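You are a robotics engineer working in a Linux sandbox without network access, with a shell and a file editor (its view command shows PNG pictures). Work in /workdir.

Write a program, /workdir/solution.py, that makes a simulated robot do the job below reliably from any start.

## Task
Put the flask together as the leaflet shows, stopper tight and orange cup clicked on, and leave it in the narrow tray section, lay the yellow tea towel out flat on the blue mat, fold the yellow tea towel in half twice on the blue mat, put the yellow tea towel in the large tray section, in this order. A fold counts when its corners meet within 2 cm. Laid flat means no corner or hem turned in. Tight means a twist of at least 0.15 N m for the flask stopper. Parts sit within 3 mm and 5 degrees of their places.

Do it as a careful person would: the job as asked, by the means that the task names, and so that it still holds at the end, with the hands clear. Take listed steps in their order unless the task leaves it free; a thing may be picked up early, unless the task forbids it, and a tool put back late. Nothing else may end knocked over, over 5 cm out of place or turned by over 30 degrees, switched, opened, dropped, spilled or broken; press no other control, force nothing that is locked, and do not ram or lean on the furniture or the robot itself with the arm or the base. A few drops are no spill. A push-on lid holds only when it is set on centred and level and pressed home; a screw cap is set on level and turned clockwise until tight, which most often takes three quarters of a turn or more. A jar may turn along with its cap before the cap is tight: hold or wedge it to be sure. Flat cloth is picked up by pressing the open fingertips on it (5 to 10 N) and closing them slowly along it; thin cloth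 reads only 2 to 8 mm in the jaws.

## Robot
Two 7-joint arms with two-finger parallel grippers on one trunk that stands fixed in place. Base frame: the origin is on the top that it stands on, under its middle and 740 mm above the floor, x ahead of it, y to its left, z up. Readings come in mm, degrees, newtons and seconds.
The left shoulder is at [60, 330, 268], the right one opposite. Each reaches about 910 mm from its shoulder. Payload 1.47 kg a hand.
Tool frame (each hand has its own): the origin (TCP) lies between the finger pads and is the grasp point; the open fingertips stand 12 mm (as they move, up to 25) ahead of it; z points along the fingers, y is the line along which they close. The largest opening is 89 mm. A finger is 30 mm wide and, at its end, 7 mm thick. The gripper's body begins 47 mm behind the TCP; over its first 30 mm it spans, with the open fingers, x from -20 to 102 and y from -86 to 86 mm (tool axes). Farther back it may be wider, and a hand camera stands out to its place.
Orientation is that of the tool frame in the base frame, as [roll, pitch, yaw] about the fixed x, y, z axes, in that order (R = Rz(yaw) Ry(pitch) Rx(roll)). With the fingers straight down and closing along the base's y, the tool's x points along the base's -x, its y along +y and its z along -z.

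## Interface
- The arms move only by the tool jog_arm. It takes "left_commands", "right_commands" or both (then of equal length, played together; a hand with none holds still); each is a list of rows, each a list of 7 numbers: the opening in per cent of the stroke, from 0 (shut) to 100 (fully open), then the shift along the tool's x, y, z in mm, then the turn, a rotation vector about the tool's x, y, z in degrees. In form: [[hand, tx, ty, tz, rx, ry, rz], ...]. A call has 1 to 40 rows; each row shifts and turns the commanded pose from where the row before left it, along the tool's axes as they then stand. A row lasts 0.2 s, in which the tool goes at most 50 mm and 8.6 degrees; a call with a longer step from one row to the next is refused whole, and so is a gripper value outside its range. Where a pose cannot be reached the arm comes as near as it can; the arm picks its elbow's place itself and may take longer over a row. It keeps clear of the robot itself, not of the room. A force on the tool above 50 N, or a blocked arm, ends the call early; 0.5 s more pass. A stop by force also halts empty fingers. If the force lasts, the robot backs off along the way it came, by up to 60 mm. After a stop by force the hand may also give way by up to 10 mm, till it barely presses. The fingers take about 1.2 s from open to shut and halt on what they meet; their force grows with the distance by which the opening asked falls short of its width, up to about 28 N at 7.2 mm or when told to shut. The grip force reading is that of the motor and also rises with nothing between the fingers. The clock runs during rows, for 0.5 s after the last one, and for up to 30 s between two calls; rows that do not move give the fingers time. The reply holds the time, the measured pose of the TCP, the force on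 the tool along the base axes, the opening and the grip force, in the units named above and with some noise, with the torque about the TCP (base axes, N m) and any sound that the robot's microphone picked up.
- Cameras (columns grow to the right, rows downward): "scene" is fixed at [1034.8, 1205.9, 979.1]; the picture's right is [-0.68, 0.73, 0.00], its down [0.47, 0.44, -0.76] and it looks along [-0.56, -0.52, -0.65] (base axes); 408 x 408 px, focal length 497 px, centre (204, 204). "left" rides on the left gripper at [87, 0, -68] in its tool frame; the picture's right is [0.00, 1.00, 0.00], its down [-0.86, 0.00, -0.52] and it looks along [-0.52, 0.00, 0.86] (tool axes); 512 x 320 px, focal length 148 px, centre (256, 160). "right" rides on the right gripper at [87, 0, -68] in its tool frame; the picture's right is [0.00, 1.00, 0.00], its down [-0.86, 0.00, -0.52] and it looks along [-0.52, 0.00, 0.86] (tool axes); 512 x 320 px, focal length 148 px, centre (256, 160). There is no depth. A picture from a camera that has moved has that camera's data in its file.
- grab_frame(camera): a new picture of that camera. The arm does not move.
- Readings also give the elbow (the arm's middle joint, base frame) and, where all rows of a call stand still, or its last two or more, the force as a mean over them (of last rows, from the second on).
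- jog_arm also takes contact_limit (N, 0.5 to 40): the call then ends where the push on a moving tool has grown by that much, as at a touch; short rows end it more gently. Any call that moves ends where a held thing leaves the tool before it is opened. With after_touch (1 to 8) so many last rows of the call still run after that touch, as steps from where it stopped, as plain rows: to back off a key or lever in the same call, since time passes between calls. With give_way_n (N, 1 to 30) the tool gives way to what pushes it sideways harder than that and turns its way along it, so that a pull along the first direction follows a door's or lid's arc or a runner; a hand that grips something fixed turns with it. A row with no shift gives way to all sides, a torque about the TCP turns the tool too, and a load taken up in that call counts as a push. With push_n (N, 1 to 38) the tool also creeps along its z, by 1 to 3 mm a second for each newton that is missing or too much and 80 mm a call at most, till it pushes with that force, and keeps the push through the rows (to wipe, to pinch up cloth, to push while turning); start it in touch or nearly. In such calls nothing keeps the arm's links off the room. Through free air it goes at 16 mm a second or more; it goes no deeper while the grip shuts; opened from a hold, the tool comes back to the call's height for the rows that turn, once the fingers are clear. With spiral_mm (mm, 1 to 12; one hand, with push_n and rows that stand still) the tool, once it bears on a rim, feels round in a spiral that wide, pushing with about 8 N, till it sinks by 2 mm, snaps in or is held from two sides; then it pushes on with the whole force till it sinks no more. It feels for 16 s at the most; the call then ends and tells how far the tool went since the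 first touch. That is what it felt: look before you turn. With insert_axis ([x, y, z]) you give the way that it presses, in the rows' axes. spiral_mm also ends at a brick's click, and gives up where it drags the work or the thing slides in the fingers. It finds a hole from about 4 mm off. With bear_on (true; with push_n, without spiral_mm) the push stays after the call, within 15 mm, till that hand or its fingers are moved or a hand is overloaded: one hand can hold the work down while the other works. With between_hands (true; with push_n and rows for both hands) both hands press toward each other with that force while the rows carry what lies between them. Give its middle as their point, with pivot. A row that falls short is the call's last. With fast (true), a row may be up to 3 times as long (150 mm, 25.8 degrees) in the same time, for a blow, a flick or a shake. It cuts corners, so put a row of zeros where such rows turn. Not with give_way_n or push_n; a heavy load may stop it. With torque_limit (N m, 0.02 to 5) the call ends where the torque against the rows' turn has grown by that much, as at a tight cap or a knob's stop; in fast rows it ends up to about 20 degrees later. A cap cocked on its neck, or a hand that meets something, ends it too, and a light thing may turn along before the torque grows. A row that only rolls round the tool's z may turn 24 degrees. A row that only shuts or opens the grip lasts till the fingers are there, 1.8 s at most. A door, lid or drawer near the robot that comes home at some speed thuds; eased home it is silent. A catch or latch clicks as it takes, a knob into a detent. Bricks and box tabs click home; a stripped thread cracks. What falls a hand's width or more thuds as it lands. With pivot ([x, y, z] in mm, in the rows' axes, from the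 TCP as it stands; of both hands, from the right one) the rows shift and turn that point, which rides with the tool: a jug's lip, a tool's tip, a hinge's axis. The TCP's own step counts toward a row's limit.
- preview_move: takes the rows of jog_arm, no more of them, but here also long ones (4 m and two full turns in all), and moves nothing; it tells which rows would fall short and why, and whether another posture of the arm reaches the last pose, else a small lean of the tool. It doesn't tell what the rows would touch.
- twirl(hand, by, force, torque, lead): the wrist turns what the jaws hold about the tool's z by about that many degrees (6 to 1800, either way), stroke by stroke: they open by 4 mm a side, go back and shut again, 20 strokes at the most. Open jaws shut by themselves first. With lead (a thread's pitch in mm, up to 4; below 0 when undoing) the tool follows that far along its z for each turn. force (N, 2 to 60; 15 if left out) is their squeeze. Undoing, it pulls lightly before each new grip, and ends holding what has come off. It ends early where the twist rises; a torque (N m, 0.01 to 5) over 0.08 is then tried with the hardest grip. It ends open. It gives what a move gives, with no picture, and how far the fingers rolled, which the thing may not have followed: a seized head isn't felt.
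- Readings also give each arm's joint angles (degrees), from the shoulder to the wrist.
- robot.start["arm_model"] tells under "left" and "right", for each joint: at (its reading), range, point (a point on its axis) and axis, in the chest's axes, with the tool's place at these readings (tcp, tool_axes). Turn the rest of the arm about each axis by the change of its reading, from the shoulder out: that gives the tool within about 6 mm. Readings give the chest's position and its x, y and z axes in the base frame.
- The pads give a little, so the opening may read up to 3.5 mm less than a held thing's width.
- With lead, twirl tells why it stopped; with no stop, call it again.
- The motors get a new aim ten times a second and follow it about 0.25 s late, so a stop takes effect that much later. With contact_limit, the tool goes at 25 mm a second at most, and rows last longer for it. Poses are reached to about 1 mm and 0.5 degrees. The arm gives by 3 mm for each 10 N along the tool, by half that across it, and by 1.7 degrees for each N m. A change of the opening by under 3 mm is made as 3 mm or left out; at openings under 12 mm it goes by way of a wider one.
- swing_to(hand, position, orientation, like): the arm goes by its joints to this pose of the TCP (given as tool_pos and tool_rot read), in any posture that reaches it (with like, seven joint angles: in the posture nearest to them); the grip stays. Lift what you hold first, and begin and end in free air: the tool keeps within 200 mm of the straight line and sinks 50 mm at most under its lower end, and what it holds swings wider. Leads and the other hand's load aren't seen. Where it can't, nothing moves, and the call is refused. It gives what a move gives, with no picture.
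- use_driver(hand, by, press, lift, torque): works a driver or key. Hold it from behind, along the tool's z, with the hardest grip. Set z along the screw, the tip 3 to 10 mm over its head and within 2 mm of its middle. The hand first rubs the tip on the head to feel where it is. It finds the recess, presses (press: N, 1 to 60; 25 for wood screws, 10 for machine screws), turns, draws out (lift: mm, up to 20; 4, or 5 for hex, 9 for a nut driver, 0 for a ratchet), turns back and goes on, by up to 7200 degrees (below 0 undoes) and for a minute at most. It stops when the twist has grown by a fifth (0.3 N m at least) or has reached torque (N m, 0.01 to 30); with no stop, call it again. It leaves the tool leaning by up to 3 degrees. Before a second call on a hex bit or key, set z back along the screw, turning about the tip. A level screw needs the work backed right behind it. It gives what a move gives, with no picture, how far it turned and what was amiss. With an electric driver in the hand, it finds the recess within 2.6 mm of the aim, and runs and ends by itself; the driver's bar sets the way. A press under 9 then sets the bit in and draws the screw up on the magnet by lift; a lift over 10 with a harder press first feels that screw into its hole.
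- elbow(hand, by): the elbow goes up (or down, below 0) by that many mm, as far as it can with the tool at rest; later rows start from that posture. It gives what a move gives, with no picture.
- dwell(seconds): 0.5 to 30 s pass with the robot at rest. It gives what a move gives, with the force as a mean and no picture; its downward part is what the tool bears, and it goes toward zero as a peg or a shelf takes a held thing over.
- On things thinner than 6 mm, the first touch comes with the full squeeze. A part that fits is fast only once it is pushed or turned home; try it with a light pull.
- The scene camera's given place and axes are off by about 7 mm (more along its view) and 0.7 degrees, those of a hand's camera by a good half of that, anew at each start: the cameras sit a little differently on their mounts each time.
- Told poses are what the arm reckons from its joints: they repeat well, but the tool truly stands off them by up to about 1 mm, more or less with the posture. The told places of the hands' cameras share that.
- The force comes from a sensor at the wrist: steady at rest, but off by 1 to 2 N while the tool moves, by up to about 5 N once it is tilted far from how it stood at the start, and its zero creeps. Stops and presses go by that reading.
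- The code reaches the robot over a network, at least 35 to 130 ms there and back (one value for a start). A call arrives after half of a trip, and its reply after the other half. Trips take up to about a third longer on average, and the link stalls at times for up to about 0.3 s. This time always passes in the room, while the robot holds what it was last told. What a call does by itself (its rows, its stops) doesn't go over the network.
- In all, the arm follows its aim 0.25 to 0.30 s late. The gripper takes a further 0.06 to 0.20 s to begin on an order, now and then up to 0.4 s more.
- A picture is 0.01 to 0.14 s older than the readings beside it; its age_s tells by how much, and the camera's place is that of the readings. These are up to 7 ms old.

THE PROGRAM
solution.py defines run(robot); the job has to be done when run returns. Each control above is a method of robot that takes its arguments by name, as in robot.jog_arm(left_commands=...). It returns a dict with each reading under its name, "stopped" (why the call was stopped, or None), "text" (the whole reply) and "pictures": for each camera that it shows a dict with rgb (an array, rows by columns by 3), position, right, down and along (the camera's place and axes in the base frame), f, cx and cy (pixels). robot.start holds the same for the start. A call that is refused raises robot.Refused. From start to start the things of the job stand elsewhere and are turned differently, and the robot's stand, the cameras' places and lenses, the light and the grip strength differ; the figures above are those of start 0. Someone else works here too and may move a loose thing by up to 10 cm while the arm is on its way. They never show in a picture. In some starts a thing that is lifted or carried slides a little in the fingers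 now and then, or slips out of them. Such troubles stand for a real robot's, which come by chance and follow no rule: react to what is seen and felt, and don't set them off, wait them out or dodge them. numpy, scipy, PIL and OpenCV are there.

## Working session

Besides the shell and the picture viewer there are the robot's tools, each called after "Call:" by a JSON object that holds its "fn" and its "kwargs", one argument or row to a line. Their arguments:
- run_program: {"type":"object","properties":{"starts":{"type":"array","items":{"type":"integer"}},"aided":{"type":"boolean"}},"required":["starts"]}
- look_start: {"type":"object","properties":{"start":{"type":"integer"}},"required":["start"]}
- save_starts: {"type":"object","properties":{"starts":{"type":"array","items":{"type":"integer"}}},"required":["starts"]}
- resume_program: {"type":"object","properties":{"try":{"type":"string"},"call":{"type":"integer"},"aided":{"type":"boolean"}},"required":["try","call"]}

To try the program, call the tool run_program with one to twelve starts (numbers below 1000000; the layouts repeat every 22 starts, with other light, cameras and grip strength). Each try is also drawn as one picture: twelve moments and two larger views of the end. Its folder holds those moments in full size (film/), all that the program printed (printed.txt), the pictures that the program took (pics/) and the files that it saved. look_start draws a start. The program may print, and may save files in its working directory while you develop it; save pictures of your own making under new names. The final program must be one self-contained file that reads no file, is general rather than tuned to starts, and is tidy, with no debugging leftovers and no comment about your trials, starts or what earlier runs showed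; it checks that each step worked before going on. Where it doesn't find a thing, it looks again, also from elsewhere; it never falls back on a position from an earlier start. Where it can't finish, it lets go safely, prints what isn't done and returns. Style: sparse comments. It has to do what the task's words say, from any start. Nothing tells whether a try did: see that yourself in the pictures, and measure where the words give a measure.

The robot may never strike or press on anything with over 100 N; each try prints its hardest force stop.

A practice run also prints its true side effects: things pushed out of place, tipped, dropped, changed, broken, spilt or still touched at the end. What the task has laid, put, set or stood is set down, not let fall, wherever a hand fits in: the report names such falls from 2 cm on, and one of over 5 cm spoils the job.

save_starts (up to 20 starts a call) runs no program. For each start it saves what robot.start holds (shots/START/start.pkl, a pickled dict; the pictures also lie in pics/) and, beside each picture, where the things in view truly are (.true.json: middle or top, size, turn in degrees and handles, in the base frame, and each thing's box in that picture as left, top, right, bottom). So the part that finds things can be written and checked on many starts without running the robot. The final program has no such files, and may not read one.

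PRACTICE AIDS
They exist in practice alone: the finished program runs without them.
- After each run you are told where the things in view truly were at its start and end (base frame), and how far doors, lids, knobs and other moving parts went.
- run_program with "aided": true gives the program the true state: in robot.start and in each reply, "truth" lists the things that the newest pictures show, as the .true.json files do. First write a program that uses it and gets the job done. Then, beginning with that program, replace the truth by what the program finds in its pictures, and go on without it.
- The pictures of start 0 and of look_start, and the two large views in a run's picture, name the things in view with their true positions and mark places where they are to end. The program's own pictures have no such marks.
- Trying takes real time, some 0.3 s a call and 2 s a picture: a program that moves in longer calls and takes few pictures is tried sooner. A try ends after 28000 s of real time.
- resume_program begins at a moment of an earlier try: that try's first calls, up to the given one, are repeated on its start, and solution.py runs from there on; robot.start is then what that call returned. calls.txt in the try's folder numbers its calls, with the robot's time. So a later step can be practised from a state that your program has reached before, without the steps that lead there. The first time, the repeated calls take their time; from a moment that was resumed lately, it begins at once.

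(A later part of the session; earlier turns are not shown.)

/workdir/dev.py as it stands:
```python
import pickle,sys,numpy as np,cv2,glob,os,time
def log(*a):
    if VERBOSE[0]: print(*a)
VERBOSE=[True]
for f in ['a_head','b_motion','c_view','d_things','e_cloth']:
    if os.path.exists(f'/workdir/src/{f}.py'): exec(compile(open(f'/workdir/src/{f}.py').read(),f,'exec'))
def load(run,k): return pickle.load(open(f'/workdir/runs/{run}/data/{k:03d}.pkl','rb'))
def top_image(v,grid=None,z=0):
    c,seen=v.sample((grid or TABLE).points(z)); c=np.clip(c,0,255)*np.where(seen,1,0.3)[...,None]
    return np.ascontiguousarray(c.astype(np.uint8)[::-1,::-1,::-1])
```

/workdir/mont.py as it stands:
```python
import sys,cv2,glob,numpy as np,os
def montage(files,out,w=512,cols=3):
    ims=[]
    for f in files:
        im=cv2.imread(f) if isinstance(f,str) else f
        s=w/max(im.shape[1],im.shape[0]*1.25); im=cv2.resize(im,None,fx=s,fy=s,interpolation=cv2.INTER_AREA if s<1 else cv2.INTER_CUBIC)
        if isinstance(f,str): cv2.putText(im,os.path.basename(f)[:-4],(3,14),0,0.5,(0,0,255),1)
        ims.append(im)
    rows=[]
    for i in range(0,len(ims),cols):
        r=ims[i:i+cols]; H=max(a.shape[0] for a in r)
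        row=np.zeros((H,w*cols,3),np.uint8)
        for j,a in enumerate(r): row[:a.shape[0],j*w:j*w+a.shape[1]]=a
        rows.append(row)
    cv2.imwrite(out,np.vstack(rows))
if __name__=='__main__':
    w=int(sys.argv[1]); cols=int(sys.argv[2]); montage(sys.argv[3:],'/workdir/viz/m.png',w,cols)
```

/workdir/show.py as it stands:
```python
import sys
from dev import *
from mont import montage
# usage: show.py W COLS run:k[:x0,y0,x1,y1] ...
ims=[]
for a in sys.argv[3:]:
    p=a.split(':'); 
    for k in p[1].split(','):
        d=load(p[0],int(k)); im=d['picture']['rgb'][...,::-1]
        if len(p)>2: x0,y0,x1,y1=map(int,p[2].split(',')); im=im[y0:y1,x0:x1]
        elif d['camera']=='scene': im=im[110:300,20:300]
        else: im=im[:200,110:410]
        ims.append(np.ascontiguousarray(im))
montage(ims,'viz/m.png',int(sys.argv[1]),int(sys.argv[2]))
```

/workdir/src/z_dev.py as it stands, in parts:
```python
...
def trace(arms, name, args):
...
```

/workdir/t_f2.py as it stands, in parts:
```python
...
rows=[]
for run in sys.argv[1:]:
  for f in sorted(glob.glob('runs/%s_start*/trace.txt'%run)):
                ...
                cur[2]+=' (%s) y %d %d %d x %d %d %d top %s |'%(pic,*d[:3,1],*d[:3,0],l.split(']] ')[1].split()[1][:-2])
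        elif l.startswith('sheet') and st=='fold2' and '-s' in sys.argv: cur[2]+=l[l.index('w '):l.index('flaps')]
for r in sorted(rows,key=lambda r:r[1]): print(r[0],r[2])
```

View /workdir/viz/m.png

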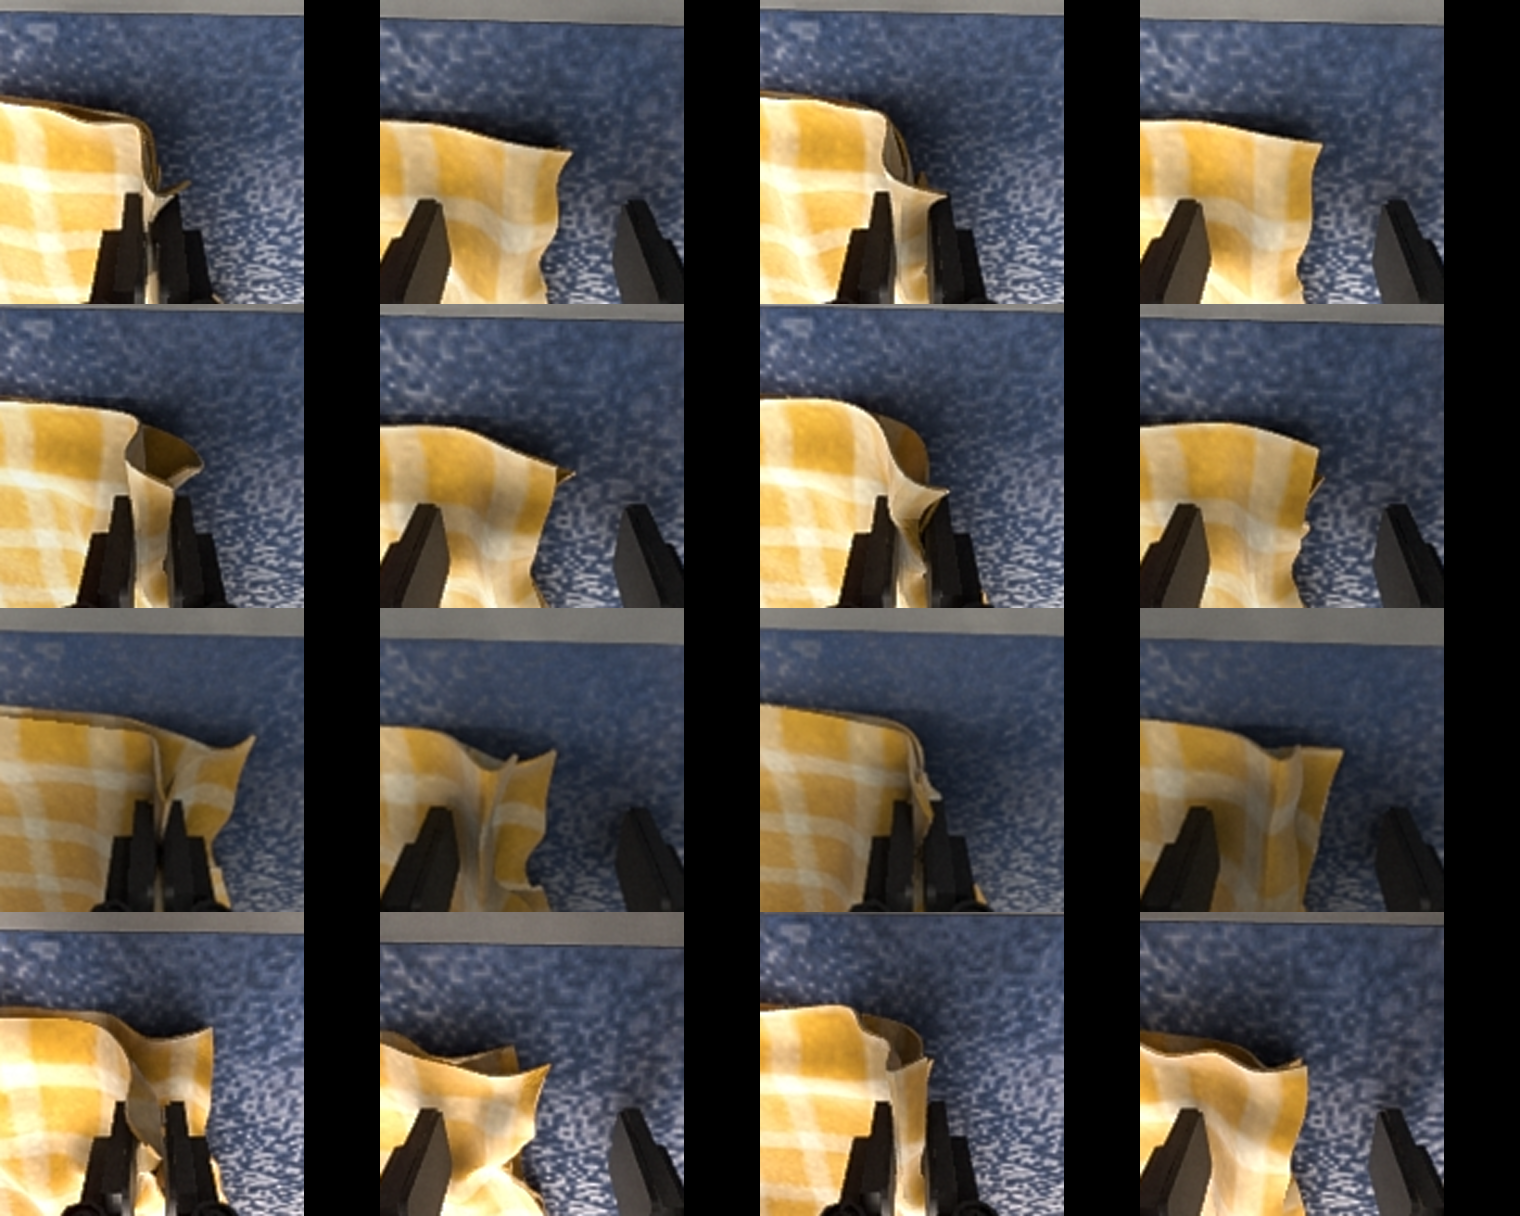

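```bash
cd /workdir && cat > t_g.py <<'EOF'
import re,sys,glob,ast,numpy as np
for f in sorted(glob.glob('runs/%s_start*/trace.txt'%sys.argv[1])):
    st=None; order=None
    for l in open(f):
        if l.startswith('  PIC'): pic=l.split()[1]
        if l.startswith('STAGE'):
            st=l.split()[1]
            if st=='fold2':
                c=last[order]; ref=c[0].copy(); ref[2]=0; print('\n'+f[14:-10], 'B',(c[0]-ref).astype(int),'T',(c[1]-ref).astype(int),end=' ')
        elif l.startswith('pinch') and st=='fold2':
            p=np.array([float(v) for v in re.findall(r'[-\d.]+',l.split('array([')[1].split('])')[0])])
            print('| at',(p-ref)[:2].astype(int),'w',re.findall(r'\), ([\d.]+)',l)[0],end=' ')
        elif 'TOWEL' in l:
            last=c=np.array(ast.literal_eval(re.search(r'\[\[.*?\]\]',l).group()),float)
            if st=='spread':
                o=np.argsort(c[:,1]); R=o[:2][np.argsort(c[o[:2],0])]; Lf=o[2:][np.argsort(c[o[2:],0])]
                order=[R[0],R[1],Lf[1],Lf[0]]
            if st=='fold2' and note=='held':
                c=c[order]; print('B',(c[0]-ref).astype(int),'T',(c[1]-ref).astype(int),end=' ')
        note=l.split()[1] if l.startswith('note') else ''
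EOF
python3 t_g.py 063 | cut -c1-250
```

```text
100 B [0 0 6] T [ 14 -12   2] | at [-22  32] w 6.5 
100 B [0 0 6] T [4 3 6] | at [-31  47] w 7.8 
102 B [ 0  0 10] T [-1  3 16] | at [-35  45] w 3.8 B [-6 43 29] T [-7 33 36] | at [-35  45] w 11.2 B [-9 43 28] T [-5 35 44] | at [-35  45] w 12.2 
102 B [0 0 2] T [-3  6 20] | at [-35  46] w 11.2 B [-4 35 31] T [-1 39 45] | at [-35  45] w 9.9 B [-12  37  36] T [-7 35 39] | at [-35  46] w 9.9 
103 B [0 0 2] T [3 6 8] | at [-35  46] w 2.8 B [-3 12  4] T [-2 39 31] | at [-35  45] w 3.2 B [-13  41  41] T [-3 44 38] | at [-34  46] w 3.2 
103 B [0 0 2] T [3 4 2] | at [-34  48] w 3.6 B [-9 46 27] T [-1 42 34] | at [-34  46] w 9.2 B [-7 43 27] T [-3 37 29] | at [-34  47] w 9.7 
104 B [0 0 2] T [ 2 -4  3] | at [-34  41] w 6.0 
104 B [ 0  0 11] T [ 0  6 21] | at [-33  44] w 3.2 B [-6 41 30] T [-8 33 51] | at [-33  42] w 2.8 B [-7 40 39] T [-4 40 56] | at [-33  43] w 3.9 
93 B [0 0 7] T [-2  5  9] | at [-36  46] w 10.4 B [-6 33 24] T [-6 33 39] | at [-36  45] w 4.0 B [-9 33 23] T [-23  42  56] | at [-36  45] w 4.0 
93 B [0 0 7] T [ 4 -5  9] | at [-32  41] w 4.8 
94 B [0 0 2] T [-1  0  4] | at [-38  45] w 5.5 
94 B [0 0 4] T [ 1 -2  5] | at [-38  43] w 1.9 B [-4 40 24] T [-17  40  52] | at [-39  42] w 2.9 B [-8 39 31] T [-15  39  53] | at [-37  43] w 2.9 
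94 B [0 0 2] T [-1  1  4] | at [-39  44] w 2.9 B [-13  36  33] T [-19  40  53] | at [-39  43] w 1.9 B [-15  31  26] T [-9 38 46] | at [-39  44] w 1.7 
95 B [ 0  0 14] T [ 8 -6 17] | at [-26  39] w 7.7 
95 B [0 0 6] T [3 1 7] | at [-33  45] w 3.2 B [-16  21  10] T [-8 42 49] | at [-33  44] w 4.5 
96 B [0 0 2] T [ 2 -4  6] | at [-34  43] w 9.9 B [-1 22  2] T [-11  40  56] | at [-33  43] w 8.3 
96 B [0 0 2] T [ 7 10  9] | at [-31  46] w 10.2 B [ 1 40 23] T [ 5 41 31] | at [-31  45] w 10.9 B [ 0 13  2] T [ 2 38 33] | at [-31  45] w 11.2 
97 B [0 0 2] T [-1  1  4] | at [-37  43] w 5.1 
97 B [0 0 5] T [ 1 -1  7] | at [-35  44] w 8.5 B [-25  42  38] T [-16  48  56] | at [-35  43] w 7.5 
98 B [0 0 8] T [-4  6 20] | at [-34  45] w 6.4 
99 B [0 0 9] T [ 2  2 10] | at [-35  43] w 3.1 B [-8 34 32] T [-13  39  50] | at [-34  43] w 8.8 B [ 0 42 38] T [ 2 43 47] | at [-35  43] w 9.1 
99 B [0 0 2] T [-1  5 16] | at [-36  44] w 3.1 B [-7 42 35] T [-6 43 54] | at [-36  44] w 3.1 B [-9 41 37] T [-7 48 55] | at [-36  44] w 3.5 
```

```bash
cd /workdir && f=runs/056_start57/solution.py; grep -n "def take_edge" -A22 $f; grep -n "VAR" $f | head -20; grep -n "def fold_across" -A26 $f; cat src/x4.py | head -60
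```

```text
1346:    def take_edge(self, edge, outward, bite, leans):
1347-        """One finger stands on the cloth while the other sweeps all its layers up against it."""
1348-        openings, yaw = (bite + 14, 6), wrap(heading(outward) + 90, 180)
1349-        start, shut = [tips_at(at(edge + outward * (opening / 2 - bite), 8), down(yaw, -lean, heading(outward)))
1350-                       for opening, lean in zip(openings, leans)]
1351-        self.arms.travel(LEFT, start[0] + UP * 50, start[1], over=110)
1352-        self.pinch({LEFT: Grasp(start, openings[0], shut)}, 8, rows=6)
1353-        return self.holds(LEFT)
1354-
1355-    def draw(self, origin, way, marks, step=25, yaw=None):
1356-        """Lead the left hand, closing along a line, through marks of (distance along it, height)."""
1357-        rot = down(wrap(heading(way) + 90, 180) if yaw is None else yaw)
1358-        self.arms.move({LEFT: [tips_at(at(origin + way * along, z), rot) for along, z in marks]}, step, hold=1)
1359-        return self.holds(LEFT)
1360-
1361-    def end_of(self, box, side, z):
1362-        """The two corners at one end of the folded towel, from close by."""
1363-        shape = self.see(at(box.corner((0, side)) - (20, 20 * side), 210), z)
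1364-        return [shape.extreme(np.array([s, side]) @ box.axes) - FRINGE * side * box.axes[1] for s in (-1, 1)]
1365-
1366-    def pat(self, corner, along, across, floor):
1367-        """Press down the waves behind the open corner."""
1368-        self.arms.set_grip({LEFT: 0})
1385:        VAR['fold'] = v = (VAR['fold'] + 1) % 3
1386:        log('VARIANT fold', v)
1410:        VAR['stow'] = v = (VAR['stow'] + 1) % 3
1411:        log('VARIANT stow', v)
1460:VAR = dict(lay=START % 3, fold=START % 3, stow=START // 3 % 3)
1532:            log('VARIANT', n, time.strftime('%H:%M:%S'))
1382:    def fold_across(self, strip):
1383-        """Lay the strip's right end on its left end, open corner on open corner."""
1384-        log('STAGE fold2')
1385-        VAR['fold'] = v = (VAR['fold'] + 1) % 3
1386-        log('VARIANT fold', v)
1387-        (across, along), bite, inset = strip.box.axes, (46, 46, 34)[v], 40
1388-        goal = self.end_of(strip.box, 1, 6)[1]
1389-        near, far = self.end_of(strip.box, -1, 6)
1390-        edge = far + unit(near - far) * inset
1391-        if not self.take_edge(edge, -along, bite, ((5, 5), (1.8, 4.5), (2.2, 4.5))[v]):
1392-            return None
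1393-        log('note', near, far, goal)
1394-        line = goal - across * inset
1395-        self.draw(line, along, [(-340, 90), (-284, 130)])
1396-        self.bench.look(LEFT); tw()
1397-        if not self.draw(line, along, [(-230, 170), (-130, 110), (-24 - bite, 55)]):
1398-            return None
1399-        self.draw(line, along, [(9 - bite, 16)], 20)
1400-        self.bench.look(LEFT); tw()
1401-        self.arms.set_grip({LEFT: 36})
1402-        self.draw(line, along, [(24 - bite, 20), (22, 20), (32, 50), (10, 100)], 12)
1403-        self.examine(goal, along, across, 1)
1404-        side = goal - across * 14
1405-        self.iron(side - along * 75, side + along * 25, 20)
1406-        return self.examine(goal, along, across, 1)
1407-
1408-    def carry(self, packet, corner, along, across, floor):

def centre_of_push(arms):
    rot, force = arms.rot(LEFT), arms.force(LEFT)
    moment = np.array(arms.state['left_moment']) * 1000 - np.cross(rot[:, 2] * fingers(arms.width(LEFT)), force)
    return (rot.T @ moment)[0] / (rot.T @ force)[2]

def run(robot):
    bench = Bench(robot); arms = bench.arms
    restore(bench, '011_start2')
    v = claim()
    work = TowelWork(bench)
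    def snap(s='', scene=False):
        bench.look(LEFT); log('note', s, arms.width(LEFT), arms.pos(LEFT)[2]); tw()
        if scene: bench.look('scene')
    strip = work.overview()
    across, along = strip.box.axes
    bite, inset = [(66, 68), (56, 60)][v]
    near, far = work.end_of(strip.box, 1, 6)
    edge = far + unit(near - far) * inset
    work.take_edge(edge, along, bite, 3.5)
    snap('held')
    hanging = 436 - bite
    line = np.array([work.far - 30 - inset, work.middle + 170]), np.array([0, 1.0])
    work.draw(edge, -along, [(bite + 30, 100), (bite + 60, 250)], yaw=0)
    work.draw(*line, [(40, hanging + 35), (60, hanging + 30)], 20, yaw=0)
    arms.jog({LEFT: arms.still(LEFT, 5)}, {LEFT: arms.aim[LEFT]})
    snap('hang', True)
    work.draw(*line, [(55, hanging + 5), (15, hanging - 25), (-200, 170), (-330, 100)], 22, yaw=0)
    snap('laid', True)
    work.draw(*line, [(-270, 140), (-200, 150), (-160, 125)], 22, yaw=0)
    shape = Shape(bench.look(LEFT), work.mat, 6); tw()
    goal = shape.extreme((1, 1)) - FRINGE
    log('note goal', goal, shape.extreme((-1, 1)))
    line = goal - (inset, 0), np.array([0, 1.0])
    end = 8 - bite
    work.draw(*line, [(end - 58, 72), (end - 23, 44), (end, 38)], 16, yaw=0)
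    snap('before', True)
    arms.set_grip({LEFT: 70})
    arms.shift([LEFT], UP * 50)
    snap('released')
    work.pat(goal, np.array([0, 1.0]), np.array([1.0, 0]), 1)
    work.see(at(goal - (90, 70), 200), 10)
```

```bash
cd /workdir && grep -h -E "^(note|VARIANT|pinch)" runs/055*/trace.txt | cut -c1-170 | head -50; for s in 102 103 94; do awk '/STAGE fold2/{n++} n==1' runs/063_start$s/trace.txt | grep -E "push_n|^pinch" | head -3 | cut -c1-200; done
```

```text
VARIANT 0 10:02:20
VARIANT -1 46 3
note down 58.5 2.0 28 8.2
note closing 42.0 2.1 22 10.6
note closing 24.5 2.1 21 9.0
note closing 4.8 1.9 -2 7.5
note lifted 4.4 70.5 -16 -0.3
VARIANT 1 46 2
note down 58.0 2.2 9 7.8
note closing 40.0 1.9 8 10.1
note closing 21.6 2.0 16 7.8
note closing 13.3 2.6 2 9.6
note lifted 4.8 70.1 -294 -0.3
VARIANT -1 46 3.8
note down 58.8 2.2 37 7.2
note closing 42.3 2.3 30 11.5
note closing 24.8 2.4 16 9.1
note closing 4.1 1.6 6 7.6
note lifted 4.1 70.0 26 -0.1
VARIANT 1 58 3
note down 71.2 2.0 -12 7.9
note closing 50.0 2.1 -14 13.4
note closing 28.4 2.2 -12 9.7
note closing 7.1 2.2 6 6.8
note lifted 7.1 69.4 -81 -0.4
  [393|835.6|1599] jog_arm {'push_n': 8} L p[403.6,131.6,24.3] r[-176,0,0] F[-3.2,-1.1,7.3] M[-0.28,0.1,-0.06] w60.2 g2 q[28,11,2,142,-9,29,38] 
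  [394|838.0|1608] jog_arm {'push_n': 8} L p[405.4,158.5,27.5] r[-175,0,0] F[-1.7,-0.7,9.1] M[0.03,0.06,0.02] w5.1 g18 q[27,9,1,145,-10,28,36] 
pinch [('left', array([404., 162.,  24.]), 3.8, 'c3@54')]
  [489|993.6|1875] jog_arm {'push_n': 8} L p[405.4,130.3,22.8] r[-176,0,0] F[-4.5,-2.1,7.2] M[-0.21,-0.03,-0.06] w60.8 g2 q[29,12,2,142,-8,29,38] 
  [490|1000.4|1898] jog_arm {'push_n': 8} L p[406.7,156.3,26.9] r[-175,-1,0] F[-1.3,-3.7,7.5] M[-0.04,-0.15,-0.01] w4.8 g7 q[27,9,1,145,-10,28,36] 
pinch [('left', array([405., 161.,  22.]), 2.8, 'c1@55')]
  [325|655.4|1129] jog_arm {'push_n': 8} L p[402.5,131.4,23.8] r[-176,0,0] F[-4.3,-1.3,7.9] M[-0.36,0.1,-0.09] w60.5 g2 q[28,11,3,142,-9,29,38] 
  [326|657.6|1136] jog_arm {'push_n': 8} L p[404.4,157.6,26.9] r[-175,0,0] F[-0.9,-2.6,7.8] M[-0.02,0.01,0.02] w6.5 g19 q[27,9,1,145,-10,29,36] 
pinch [('left', array([403., 162.,  23.]), 5.5, 'c0@58')]
```

```bash
cd /workdir && cat > t_v56.py <<'EOF'
import re,sys,glob,ast,numpy as np
rows=[]
for f in sorted(glob.glob('runs/056_start*/trace.txt')):
    st=None; order=None; cur=None
    for l in open(f):
        if l.startswith('  PIC'): pic=l.split()[1]
        if l.startswith('STAGE'):
            st=l.split()[1]
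        if l.startswith('VARIANT fold'):
            cur=[l.split()[2],f[14:-10],'']; rows.append(cur); n=0; ref=None
        elif l.startswith('pinch') and st=='fold2':
            cur[2]+=' w'+re.findall(r'\), ([\d.]+)',l)[0]; ref=last[order]; cur[2]+=' d%s'%(ref[1]-ref[0]).astype(int)
        elif 'push_n' in l and st=='fold2' and ref is None:
            cur[2]+=' M'+re.findall(r'M\[([-\d.]+)',l)[0]
        elif 'TOWEL' in l:
            last=c=np.array(ast.literal_eval(re.search(r'\[\[.*?\]\]',l).group()),float)
            if st=='spread':
                o=np.argsort(c[:,1]); R=o[:2][np.argsort(c[o[:2],0])]; Lf=o[2:][np.argsort(c[o[2:],0])]
                order=[R[0],R[1],Lf[1],Lf[0]]
            if st=='fold2' and ref is not None:
                c=c[order]; n+=1
                if n==1: cur[2]+=' held z %d %d'%(c[0,2],c[1,2])
                if n>2: d=c-c[3]; cur[2]+=' | y %d %d %d x %d %d'%(*d[:3,1],*d[:2,0])
for r in sorted(rows): print(*r)
EOF
python3 t_v56.py
```

```text
0 59  M-0.32 M-0.06 w4.9 d[ 3 -4  2] held z 134 141 | y -11 3 -5 x -5 -4 | y -11 3 -5 x -4 -4
0 61  M-0.36 M-0.12 w6.3 d[ 1 12  1] held z 128 145 | y -25 -8 1 x -2 3 | y -20 -8 1 x -2 3
0 62  M-0.34 M-0.05 w6.4 d[1 5 8] held z 145 149 | y -10 2 -2 x -11 -2 | y -10 2 -2 x -11 -2
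0 63  M-0.27 M-0.07 w4.9 d[ 12 -15  10] held z 141 156 | y -9 -1 -6 x -11 -7 | y -9 -1 -6 x -11 -7
0 65  M-0.3 M0.01 w6.7 d[1 1 1] held z 129 137 | y -5 1 -1 x -5 -4 | y -5 1 -1 x -5 -4
0 67  M-0.25 M0.08 w4.7 d[ 7  8 -2] held z 132 151 | y 1 2 5 x -7 -3 | y 1 2 5 x -6 -2
0 68  M-0.15 M0.17 w6.1 d[-2  4 11] held z 132 157 | y -19 -11 -5 x 4 0 | y -19 -11 -5 x 4 0
1 59  M-0.16 M-0.03 w8.4 d[ 2 13 -4] held z 126 146 | y -9 -16 4 x -4 -2 | y -3 -10 5 x 0 4
1 60  M0.08 M-0.01 w3.2 d[-1  1  2] held z 135 143 | y -13 -5 -5 x -2 2 | y -11 -2 -5 x -2 1
1 62  M0.12 M0.09 w3.1 d[-2 -4  6] held z 144 138 | y -7 18 -10 x -19 -9 | y -7 18 -10 x -19 -9
1 63  M0.04 M0.0 w8.8 d[2 2 1] held z 144 157 | y -17 2 -7 x -11 -1 | y -16 2 -7 x -12 -1
1 65  M-0.1 M-0.1 w3.6 d[13 -2 -2] held z 148 159 | y -9 7 -3 x -21 -8 | y -9 8 -3 x -21 -8
1 66  M0.07 M0.03 w3.6 d[ 3 -2  0] held z 133 140 | y -22 5 -4 x -2 5 | y -21 5 -4 x -2 5
1 67  M0.08 M0.02 w4.7 d[-12   7  11] held z 102 152 | y -39 14 3 x -8 -6 | y 2 13 2 x 5 -7
2 60  M-0.05 M-0.03 w2.9 d[-5  0 14] held z 140 149 | y -22 4 -14 x -23 -11 | y -20 4 -14 x -22 -11
2 61  M-0.06 M-0.11 w2.4 d[-2 -1  1] held z 20 135 | y -207 1 -8 x 37 3 | y -207 1 -8 x 37 3
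2 62  M0.11 M0.11 w3.9 d[-4 11 -2] held z 136 151 | y 15 20 16 x 7 3 | y 18 21 16 x 9 4
2 63  M0.03 M-0.1 w3.2 d[-1  5 12] held z 139 161 | y -7 12 -1 x -12 -6 | y -3 12 -1 x -10 -6
2 64  M0.09 M0.08 w3.5 d[-2  7  7] held z 129 139 | y 4 22 -5 x 4 2 | y 4 22 -5 x 4 2
2 66  M0.11 M0.08 w3.6 d[1 1 1] held z 139 159 | y -6 10 -2 x -13 -6 | y -2 10 -2 x -8 -5
2 67  M0.06 M0.07 w5.2 d[5 3 9] held z 129 142 | y -6 19 -7 x -11 -7 | y -4 19 -7 x -11 -7
```

```bash
cd /workdir && sed -i "s/if st=='fold2':\n                c=c\[order\]; d/XX/; s/            if st=='fold2':$/            if st=='fold2' and not skip:/" t_f2.py && python3 - <<'EOF'
s=open('/workdir/t_f2.py').read()
s=s.replace("            if st=='fold2' and not skip:\n                c=last","            if st=='fold2':\n                c=last")
s=s.replace("        if l.startswith('  PIC')","        skip=prev.startswith('note') if 'prev' in dir() else 0; prev=l\n        if l.startswith('  PIC')")
s=s.replace("    for run in","for run in").replace("cur[2]+=l[l.index('w '):l.index('flaps')]","cur[2]+=l[l.index('w '):l.index('flaps')]").replace("sys.argv[1:]:","[a for a in sys.argv[1:] if a[0]!='-']:")
open('/workdir/t_f2.py','w').write(s)
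EOF
python3 t_f2.py 063 -s | sed 's/end.*|  *w/w/' | cut -c1-260
```

```text
063_94 w2.9 w1.9 w1.7 (99) y -223 -21 1 x 53 -7 2 top 34 |w 76 204 l 20 284  (100) y -223 -20 2 x 54 -4 2 top 34 |w 73 205 l 14 286 
063_94 w1.9 w2.9 w2.9 (70) y -19 8 -2 x -6 -1 1 top 58 |w 137 152 l 215 221  (71) y -8 9 -1 x -10 -2 0 top 22 |w 145 152 l 220 223 
063_103 w2.8 w3.2 w3.2 (58) y -3 4 1 x -2 -4 -1 top 28 |w 145 152 l 218 222  (59) y 4 8 1 x 0 -1 1 top 22 |w 145 152 l 218 223 
063_99 w3.1 w3.1 w3.5 (84) y -27 -3 -4 x -2 1 -3 top 30 |w 148 154 l 216 219  (85) y -9 -2 -3 x 5 2 0 top 19 |w 148 155 l 216 219 
063_104 w3.2 w2.8 w3.9 (71) y -14 3 -4 x -18 -7 3 top 38 |w 147 152 l 217 222  (72) y -3 4 -4 x -11 -6 4 top 33 |w 146 152 l 217 222  (73) y 13 19 -4 x 3 7 4 top 31 |w 144 157 l 208 237  (74) y 17 20 -4 x 2 7 4 top 26 |w 143 159 l 211 235 
063_93 w10.4 w4.0 w4.0 (44) y -35 -1 1 x -4 -3 2 top 37 |w 146 151 l 215 220  (45) y -5 0 1 x -2 -2 2 top 17 |w 145 152 l 216 220 
063_95 w3.2 w4.5 (71) y -33 -1 0 x -14 -1 3 top 35 |w 147 151 l 218 227  (72) y -18 3 0 x -2 2 3 top 35 |w 147 151 l 218 228  (73) y -12 5 0 x 2 2 3 top 22 |w 147 152 l 222 226 
063_93 w4.8 (91) y -10 3 -7 x -3 2 4 top 29 |w 144 152 l 214 224  (92) y -4 3 -7 x 0 2 5 top 24 |w 144 152 l 223 225 
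063_97 w5.1 (48) y -19 -2 2 x -1 -3 3 top 29 |w 144 150 l 216 217  (49) y 0 0 3 x 1 1 3 top 15 |w 144 153 l 216 218 
063_94 w5.5 (41) y -6 0 -1 x -3 -1 3 top 18 |w 143 150 l 216 220  (42) y -4 1 -1 x -3 0 3 top 15 |w 144 152 l 216 219 
063_104 w6.0 (42) y -5 0 -3 x -2 -1 4 top 20 |w 144 153 l 217 221  (43) y -4 1 -3 x -1 0 4 top 20 |w 145 153 l 218 221 
063_98 w6.4 (125) y -11 3 2 x -4 -5 2 top 28 |w 143 152 l 215 218  (126) y -5 5 2 x -2 -1 2 top 24 |w 145 151 l 215 219 
063_100 w6.5 (46) y -2 2 1 x -12 2 4 top 23 |w 146 154 l 220 222  (47) y -9 2 0 x -13 2 4 top 18 |w 146 153 l 219 224 
063_97 w8.5 w7.5 (79) y -240 -20 -15 x 35 -5 0 top 35 |w 61 167 l 95 296  (80) y -155 68 -5 x 33 -6 1 top 33 |w 45 175 l 98 296 
063_95 w7.7 (44) y -1 7 -2 x -2 -1 5 top 20 |w 145 151 l 221 224  (45) y -1 7 -1 x 0 -2 4 top 18 |w 145 152 l 222 225 
063_100 w7.8 (91) y -7 -1 0 x -8 2 1 top 34 |w 146 153 l 211 224  (92) y 0 2 0 x -6 2 2 top 21 |w 145 152 l 220 225 
063_96 w9.9 w8.3 (56) y -228 -5 -8 x 55 -9 -3 top 43 |w 65 198 l 44 299  (57) y -226 -4 -5 x 54 -8 -2 top 43 |w 65 198 l 44 297 
063_99 w3.1 w8.8 w9.1 (53) y -27 -4 -1 x 9 2 5 top 40 |w 147 154 l 219 229  (54) y -27 -4 -1 x 10 3 5 top 37 |w 148 155 l 219 229  (55) y -19 -2 -1 x 4 -2 5 top 21 |w 145 153 l 216 219 
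063_103 w3.6 w9.2 w9.7 (87) y -27 -1 10 x -4 6 10 top 39 |w 145 152 l 219 224  (88) y -14 1 4 x -9 2 4 top 39 |w 145 151 l 219 224 
063_102 w11.2 w9.9 w9.9 (72) y -25 -5 5 x -14 -3 3 top 41 |w 144 152 l 218 233  (73) y 22 15 7 x -5 13 1 top 34 |w 77 161 l 199 228  (74) y 46 21 8 x 8 23 3 top 31 |w 131 165 l 185 240  (75) y 47 21 8 x 7 23 2 top 31 |w 130 165 l 185 239 
063_96 w10.2 w10.9 w11.2 (94) y -146 -14 9 x 35 14 12 top 42 |w 148 166 l 155 229  (95) y -140 4 13 x 34 19 13 top 42 |w 148 167 l 162 229  (96) y -142 3 13 x 23 18 13 top 42 |w 148 163 l 214 224  (97) y -140 7 15 x 23 21 14 top 41 |w 147 162 l 216 224 
063_102 w3.8 w11.2 w12.2 (49) y -194 -6 -2 x 67 -9 2 top 43 |w 61 197 l 68 280  (50) y -194 -6 -2 x 66 -8 1 top 43 |w 62 197 l 71 280 
```

```bash
cd /workdir && awk '/STAGE spread/{n++} n==3' runs/063_start104/trace.txt | grep -v -E "PIC" | cut -c1-190 | sed 's/ M\[[^]]*\]//g; s/ q\[[^]]*\]//g' | tail -62 | head -56
```

```text
box [368. 479.] [164. 240.] -1 0.281
note unfold [401.04380167 533.04      ]
  [621|1231.8|2382] swing_to  L p[401.2,532.8,129.9] r[180,0,0] F[-0.3,-1.3,-0.1] w75.7 g0 
  [622|1232.8|2383] jog_arm  L p[400.8,532.4,100.9] r[-180,0,0] F[-0.1,-1.3,-0.5] w75.7 g0 
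  [623|1234.5|2384] jog_arm  L p[401.3,532.2,50.8] r[-180,0,0] F[-0.1,-1.5,-0.3] w43.7 g0 
  [624|1236.1|2386] jog_arm {'contact_limit': 4} L p[401.6,532.3,29.9] r[-180,0,0] F[0.2,-1.7,1.0] w43.7 g0 
  [625|1237.8|2391] jog_arm {'push_n': 7} L p[401.7,532.8,28.8] r[-180,0,0] F[-1.8,-2.1,6.9] w43.9 g1 
  [626|1245.6|2433] jog_arm {'push_n': 7} L p[402.7,534.1,30.7] r[180,0,0] F[-0.7,-0.5,7.1] w8.1 g3 
  [627|1247.0|2439] jog_arm  L p[401.3,532.5,52.3] r[-180,0,0] F[-0.1,-1.4,-0.3] w2.3 g18 
pinch [('left', array([401., 533.,  27.]), 2.3, 'c0@44')]
  [628|1248.5|2445] jog_arm  L p[401.9,532.8,219.1] r[-180,0,0] F[-0.1,-1.3,-0.7] w2.3 g19 
  [629|1249.5|2450] jog_arm  L p[402.9,533.2,298.1] r[-180,0,0] F[0.0,-1.3,-1.0] w2.3 g18 
  [630|1252.8|2463] swing_to  L p[332.0,419.7,579.9] r[-180,0,115] F[0.2,-1.6,-1.0] w2.3 g19 
  [631|1256.5|2478] jog_arm {'fast': True} L p[332.0,419.3,579.7] r[-180,0,115] F[0.0,-1.8,-0.7] w2.3 g18 
note shake [2.3]
  [632|1261.3|2497] jog_arm  L p[468.7,60.1,569.1] r[-180,16,115] F[0.0,-0.9,-0.5] w2.3 g18 
  [633|1267.2|2525] jog_arm  L p[211.4,614.3,48.6] r[180,0,115] F[0.2,-2.0,-0.2] w2.3 g18 
  [634|1268.6|2530] jog_arm  L p[211.4,614.1,48.4] r[180,0,115] F[-0.1,-1.7,-0.2] w39.6 g0 
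  [635|1270.1|2537] jog_arm  L p[210.9,613.2,145.2] r[180,0,115] F[0.1,-1.8,-0.5] w39.1 g0 
  [636|1272.4|2542] swing_to  L p[344.8,334.1,330.5] r[180,0,0] F[-0.1,-1.8,-0.2] w39.6 g0 
   TOWEL [[313, 328, 2], [509, 361, -29], [291, 412, 2], [181, 643, 1]] 0.49 31.0 d [199, 87, 224, 342, 433, 256]
box [295. 452.] [467. 235.] -41 0.55
  [638|1274.6|2545] swing_to  L p[189.8,644.7,129.5] r[-180,0,126] F[0.3,-1.5,-0.3] w39.6 g0 
  [639|1275.7|2546] jog_arm  L p[190.0,644.9,101.1] r[180,0,126] F[0.3,-1.5,-0.1] w39.1 g0 
  [640|1277.3|2547] jog_arm  L p[190.3,644.9,51.2] r[180,0,126] F[0.2,-1.9,-0.3] w43.7 g0 
  [641|1279.0|2550] jog_arm {'contact_limit': 4} L p[190.5,645.1,29.6] r[180,0,126] F[-0.1,-2.0,-0.3] w43.7 g0 
  [642|1280.6|2556] jog_arm {'push_n': 7} L p[192.3,646.3,24.8] r[179,0,126] F[1.2,-2.4,6.7] w44.4 g1 
  [643|1288.0|2577] jog_arm {'push_n': 7} L p[191.8,646.7,26.6] r[180,0,126] F[0.0,-2.7,8.4] w4.4 g4 
  [644|1289.5|2581] jog_arm  L p[191.1,645.0,48.2] r[-180,0,126] F[0.0,-1.7,-0.5] w4.4 g4 
pinch [('left', array([191., 645.,  23.]), 4.4, 'c3@10')]
  [645|1290.5|2585] jog_arm  L p[190.6,644.5,128.2] r[180,0,126] F[-0.3,-1.5,-0.5] w4.4 g4 
  [646|1293.8|2595] swing_to  L p[331.2,420.6,580.1] r[-180,0,115] F[0.0,-1.9,-0.7] w3.9 g3 
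  [647|1297.6|2604] jog_arm {'fast': True} L p[331.5,420.1,579.4] r[-180,0,115] F[-0.2,-2.0,-0.5] w3.9 g3 
note shake [3.9]
  [648|1303.2|2617] jog_arm  L p[468.8,61.0,570.0] r[180,16,115] F[0.0,-1.3,-0.3] w3.9 g3 
  [649|1309.9|2637] jog_arm  L p[212.1,613.3,49.0] r[-180,0,115] F[0.0,-1.8,-0.2] w3.9 g3 
  [650|1313.0|2645] swing_to  R p[359.9,184.5,300.2] r[-180,0,0] F[-0.3,0.0,-0.1] w29.7 g0 
   TOWEL [[392, 309, 2], [505, 319, -40], [313, 384, 2], [213, 609, 34]] 0.49 43.0 d [113, 109, 203, 349, 412, 246]
box [312. 424.] [469. 242.] -41 0.583
length 436.57206177322155 c3@4 c1@24
  [652|1315.3|2653] swing_to  R p[330.1,-120.5,299.7] r[180,0,50] F[-0.4,0.0,0.0] w29.7 g0 
  [653|1317.6|2658] jog_arm  L p[211.9,614.7,48.9] r[-180,0,115] F[0.1,-1.8,-0.4] w40.0 g0 
  [654|1319.0|2661] jog_arm  L p[211.3,614.3,146.0] r[180,0,115] F[0.1,-2.0,-0.3] w40.0 g0 
  [655|1322.3|2664] swing_to  L p[496.7,318.9,129.9] r[180,0,-56] F[0.1,-1.6,-0.1] w40.0 g0 
  [656|1323.4|2665] jog_arm  L p[496.2,318.6,100.7] r[180,0,-56] F[-0.3,-1.8,-0.2] w40.0 g0 
  [657|1325.0|2667] jog_arm  L p[496.3,319.3,50.9] r[180,0,-56] F[-0.1,-1.8,-0.3] w43.9 g0 
  [658|1326.7|2670] jog_arm {'contact_limit': 4} L p[496.3,318.9,29.8] r[180,0,-56] F[-0.1,-1.8,-0.2] w43.9 g0 
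  [659|1328.3|2674] jog_arm {'push_n': 7} L p[496.9,319.3,26.4] r[180,0,-56] F[-3.0,-1.5,6.9] w44.9 g2 
  [660|1331.6|2685] jog_arm {'push_n': 7} L p[498.4,319.0,26.7] r[-180,0,-56] F[-0.1,-2.0,6.4] w1.6 g22 
  [661|1333.0|2690] jog_arm  L p[496.5,319.1,47.8] r[180,0,-56] F[0.0,-1.9,-0.2] w1.6 g23 
pinch [('left', array([497., 319.,  23.]), 1.6, 'c1@8')]
  [662|1334.0|2694] jog_arm  L p[496.0,318.8,127.5] r[180,0,-56] F[-0.3,-2.0,-0.3] w1.6 g23 
  [663|1337.0|2707] swing_to  L p[465.5,314.7,435.9] r[180,0,53] F[-0.5,-1.8,2.2] w0.0 g18 ['stopped (left hand): the held thing left the tool; the 
  [664|1340.7|2716] jog_arm {'fast': True} L p[466.4,315.1,434.9] r[179,0,52] F[0.1,-1.8,-0.1] w0.0 g18 
note shake [0.0]
  [665|1356.5|2732] jog_arm {'contact_limit': 6} L p[467.0,315.5,58.8] r[180,0,52] F[-0.1,-1.5,-0.1] w0.0 g19 
```

```bash
cd /workdir && python3 - <<'EOF'
import re,glob,ast,numpy as np
for run in ('061','063'):
  for f in sorted(glob.glob('runs/%s_start*/trace.txt'%run)):
    st=None; out=None
    for l in open(f):
        if l.startswith('  PIC'): pic=l.split()[1]
        if l.startswith('STAGE'): st=l.split()[1]; out=None
        elif st=='stow' and l.startswith('pinch'): out=[f[5:-10], 'w', re.findall(r'\), ([\d.]+)',l)[0]]
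        elif out and l.startswith('  [') and 'jog' in l and 'push' not in l and len(out)<8: out.append(re.findall(r' w([\d.]+)',l)[0])
        elif out and 'TOWEL' in l and len(out)>=8:
            d=ast.literal_eval(l[l.index(' d ')+3:]); c=np.array(ast.literal_eval(re.search(r'\[\[.*?\]\]',l).group()))
            print(*out,'pic',pic,'d',max(d),'z',c[:,2]); out=None
EOF
python3 show.py 500 3 063_start97:53,54,55 063_start103:63,64,65 063_start103:94,95,96 061_start81:52,53,55
```

```text
061_start81 w 13.3 13.3 13.3 5.7 5.7 4.2 pic 52 d 96 z [45 69  7 17]
061_start82 w 7.2 7.2 7.2 6.8 6.8 6.5 pic 46 d 54 z [30 49 60 58]
061_start82 w 7.6 7.6 7.2 7.2 7.2 6.8 pic 101 d 51 z [64 40 40 22]
061_start83 w 6.4 6.4 6.4 6.0 6.0 6.0 pic 52 d 59 z [65 53 36 42]
061_start83 w 7.2 7.2 7.2 6.8 6.8 6.4 pic 102 d 20 z [27 45 52 48]
061_start85 w 7.6 7.6 7.3 6.9 6.9 6.3 pic 45 d 8 z [50 55 39 50]
061_start85 w 7.3 7.3 6.9 6.3 6.3 6.3 pic 86 d 24 z [54 61 31 50]
061_start86 w 5.9 5.9 5.9 5.9 5.9 5.6 pic 46 d 8 z [30 38 43 50]
061_start86 w 6.8 6.8 6.5 6.5 6.5 5.9 pic 105 d 41 z [64 43 46 41]
061_start87 w 6.8 6.8 6.8 6.4 6.4 6.4 pic 51 d 9 z [45 47 31 40]
061_start87 w 8.0 8.0 7.6 7.2 7.2 6.8 pic 89 d 42 z [27 39 47 55]
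061_start88 w 8.6 9.0 8.6 5.9 5.9 5.5 pic 47 d 13 z [51 61 30 42]
061_start89 w 7.5 7.1 7.1 6.5 6.5 6.1 pic 49 d 29 z [47 37 55 48]
061_start90 w 7.6 7.6 7.2 6.8 6.8 6.4 pic 45 d 16 z [42 51 28 39]
061_start90 w 8.0 8.0 8.0 7.6 7.6 7.2 pic 72 d 41 z [31 44 64 39]
061_start90 w 7.2 6.8 6.8 6.4 6.4 6.0 pic 108 d 47 z [59 57 47 38]
061_start91 w 7.6 7.2 7.2 6.8 6.8 6.5 pic 46 d 51 z [39 45 60 68]
061_start91 w 6.1 6.1 6.1 5.0 5.0 5.0 pic 76 d 47 z [41 62 30 39]
061_start92 w 9.6 9.6 9.6 9.1 9.1 9.1 pic 46 d 29 z [48 61 29 46]
061_start92 w 6.5 6.5 6.5 6.0 6.0 5.7 pic 92 d 47 z [54 56 45 36]
063_start100 w 5.9 5.9 5.9 5.9 5.9 5.9 pic 51 d 19 z [50 52 62 72]
063_start100 w 4.3 4.3 4.3 4.3 4.3 4.3 pic 100 d 57 z [58 75 72 76]
063_start103 w 7.1 7.1 7.1 6.4 6.4 6.4 pic 63 d 22 z [84 72 65 56]
063_start103 w 6.4 6.4 6.4 6.0 6.0 6.0 pic 94 d 41 z [70 64 61 74]
063_start104 w 8.1 8.1 7.6 7.1 7.1 6.9 pic 47 d 10 z [61 64 46 62]
063_start93 w 6.8 6.8 6.8 6.4 6.4 6.0 pic 49 d 12 z [71 73 51 57]
063_start93 w 4.8 4.8 4.8 4.8 4.8 4.8 pic 100 d 39 z [84 85 54 68]
063_start94 w 6.7 6.7 6.7 6.5 6.5 6.5 pic 46 d 42 z [72 84 52 62]
063_start94 w 8.4 8.4 7.9 7.7 7.7 7.2 pic 75 d 23 z [40 54 59 64]
063_start95 w 7.7 7.7 7.7 7.2 7.2 6.7 pic 49 d 15 z [62 68 47 55]
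063_start95 w 7.7 7.2 7.2 6.7 6.7 6.7 pic 77 d 42 z [46 58 69 84]
063_start97 w 8.2 8.2 8.2 7.1 7.1 6.8 pic 53 d 99 z [67 66  9 59]
063_start98 w 6.4 6.4 6.4 6.4 6.4 6.4 pic 130 d 45 z [55 47 81 61]
063_start99 w 5.9 5.9 5.9 5.6 5.6 5.6 pic 59 d 38 z [69 83 43 69]
063_start99 w 8.0 8.0 8.0 7.3 7.3 6.6 pic 89 d 9 z [50 56 66 82]
```

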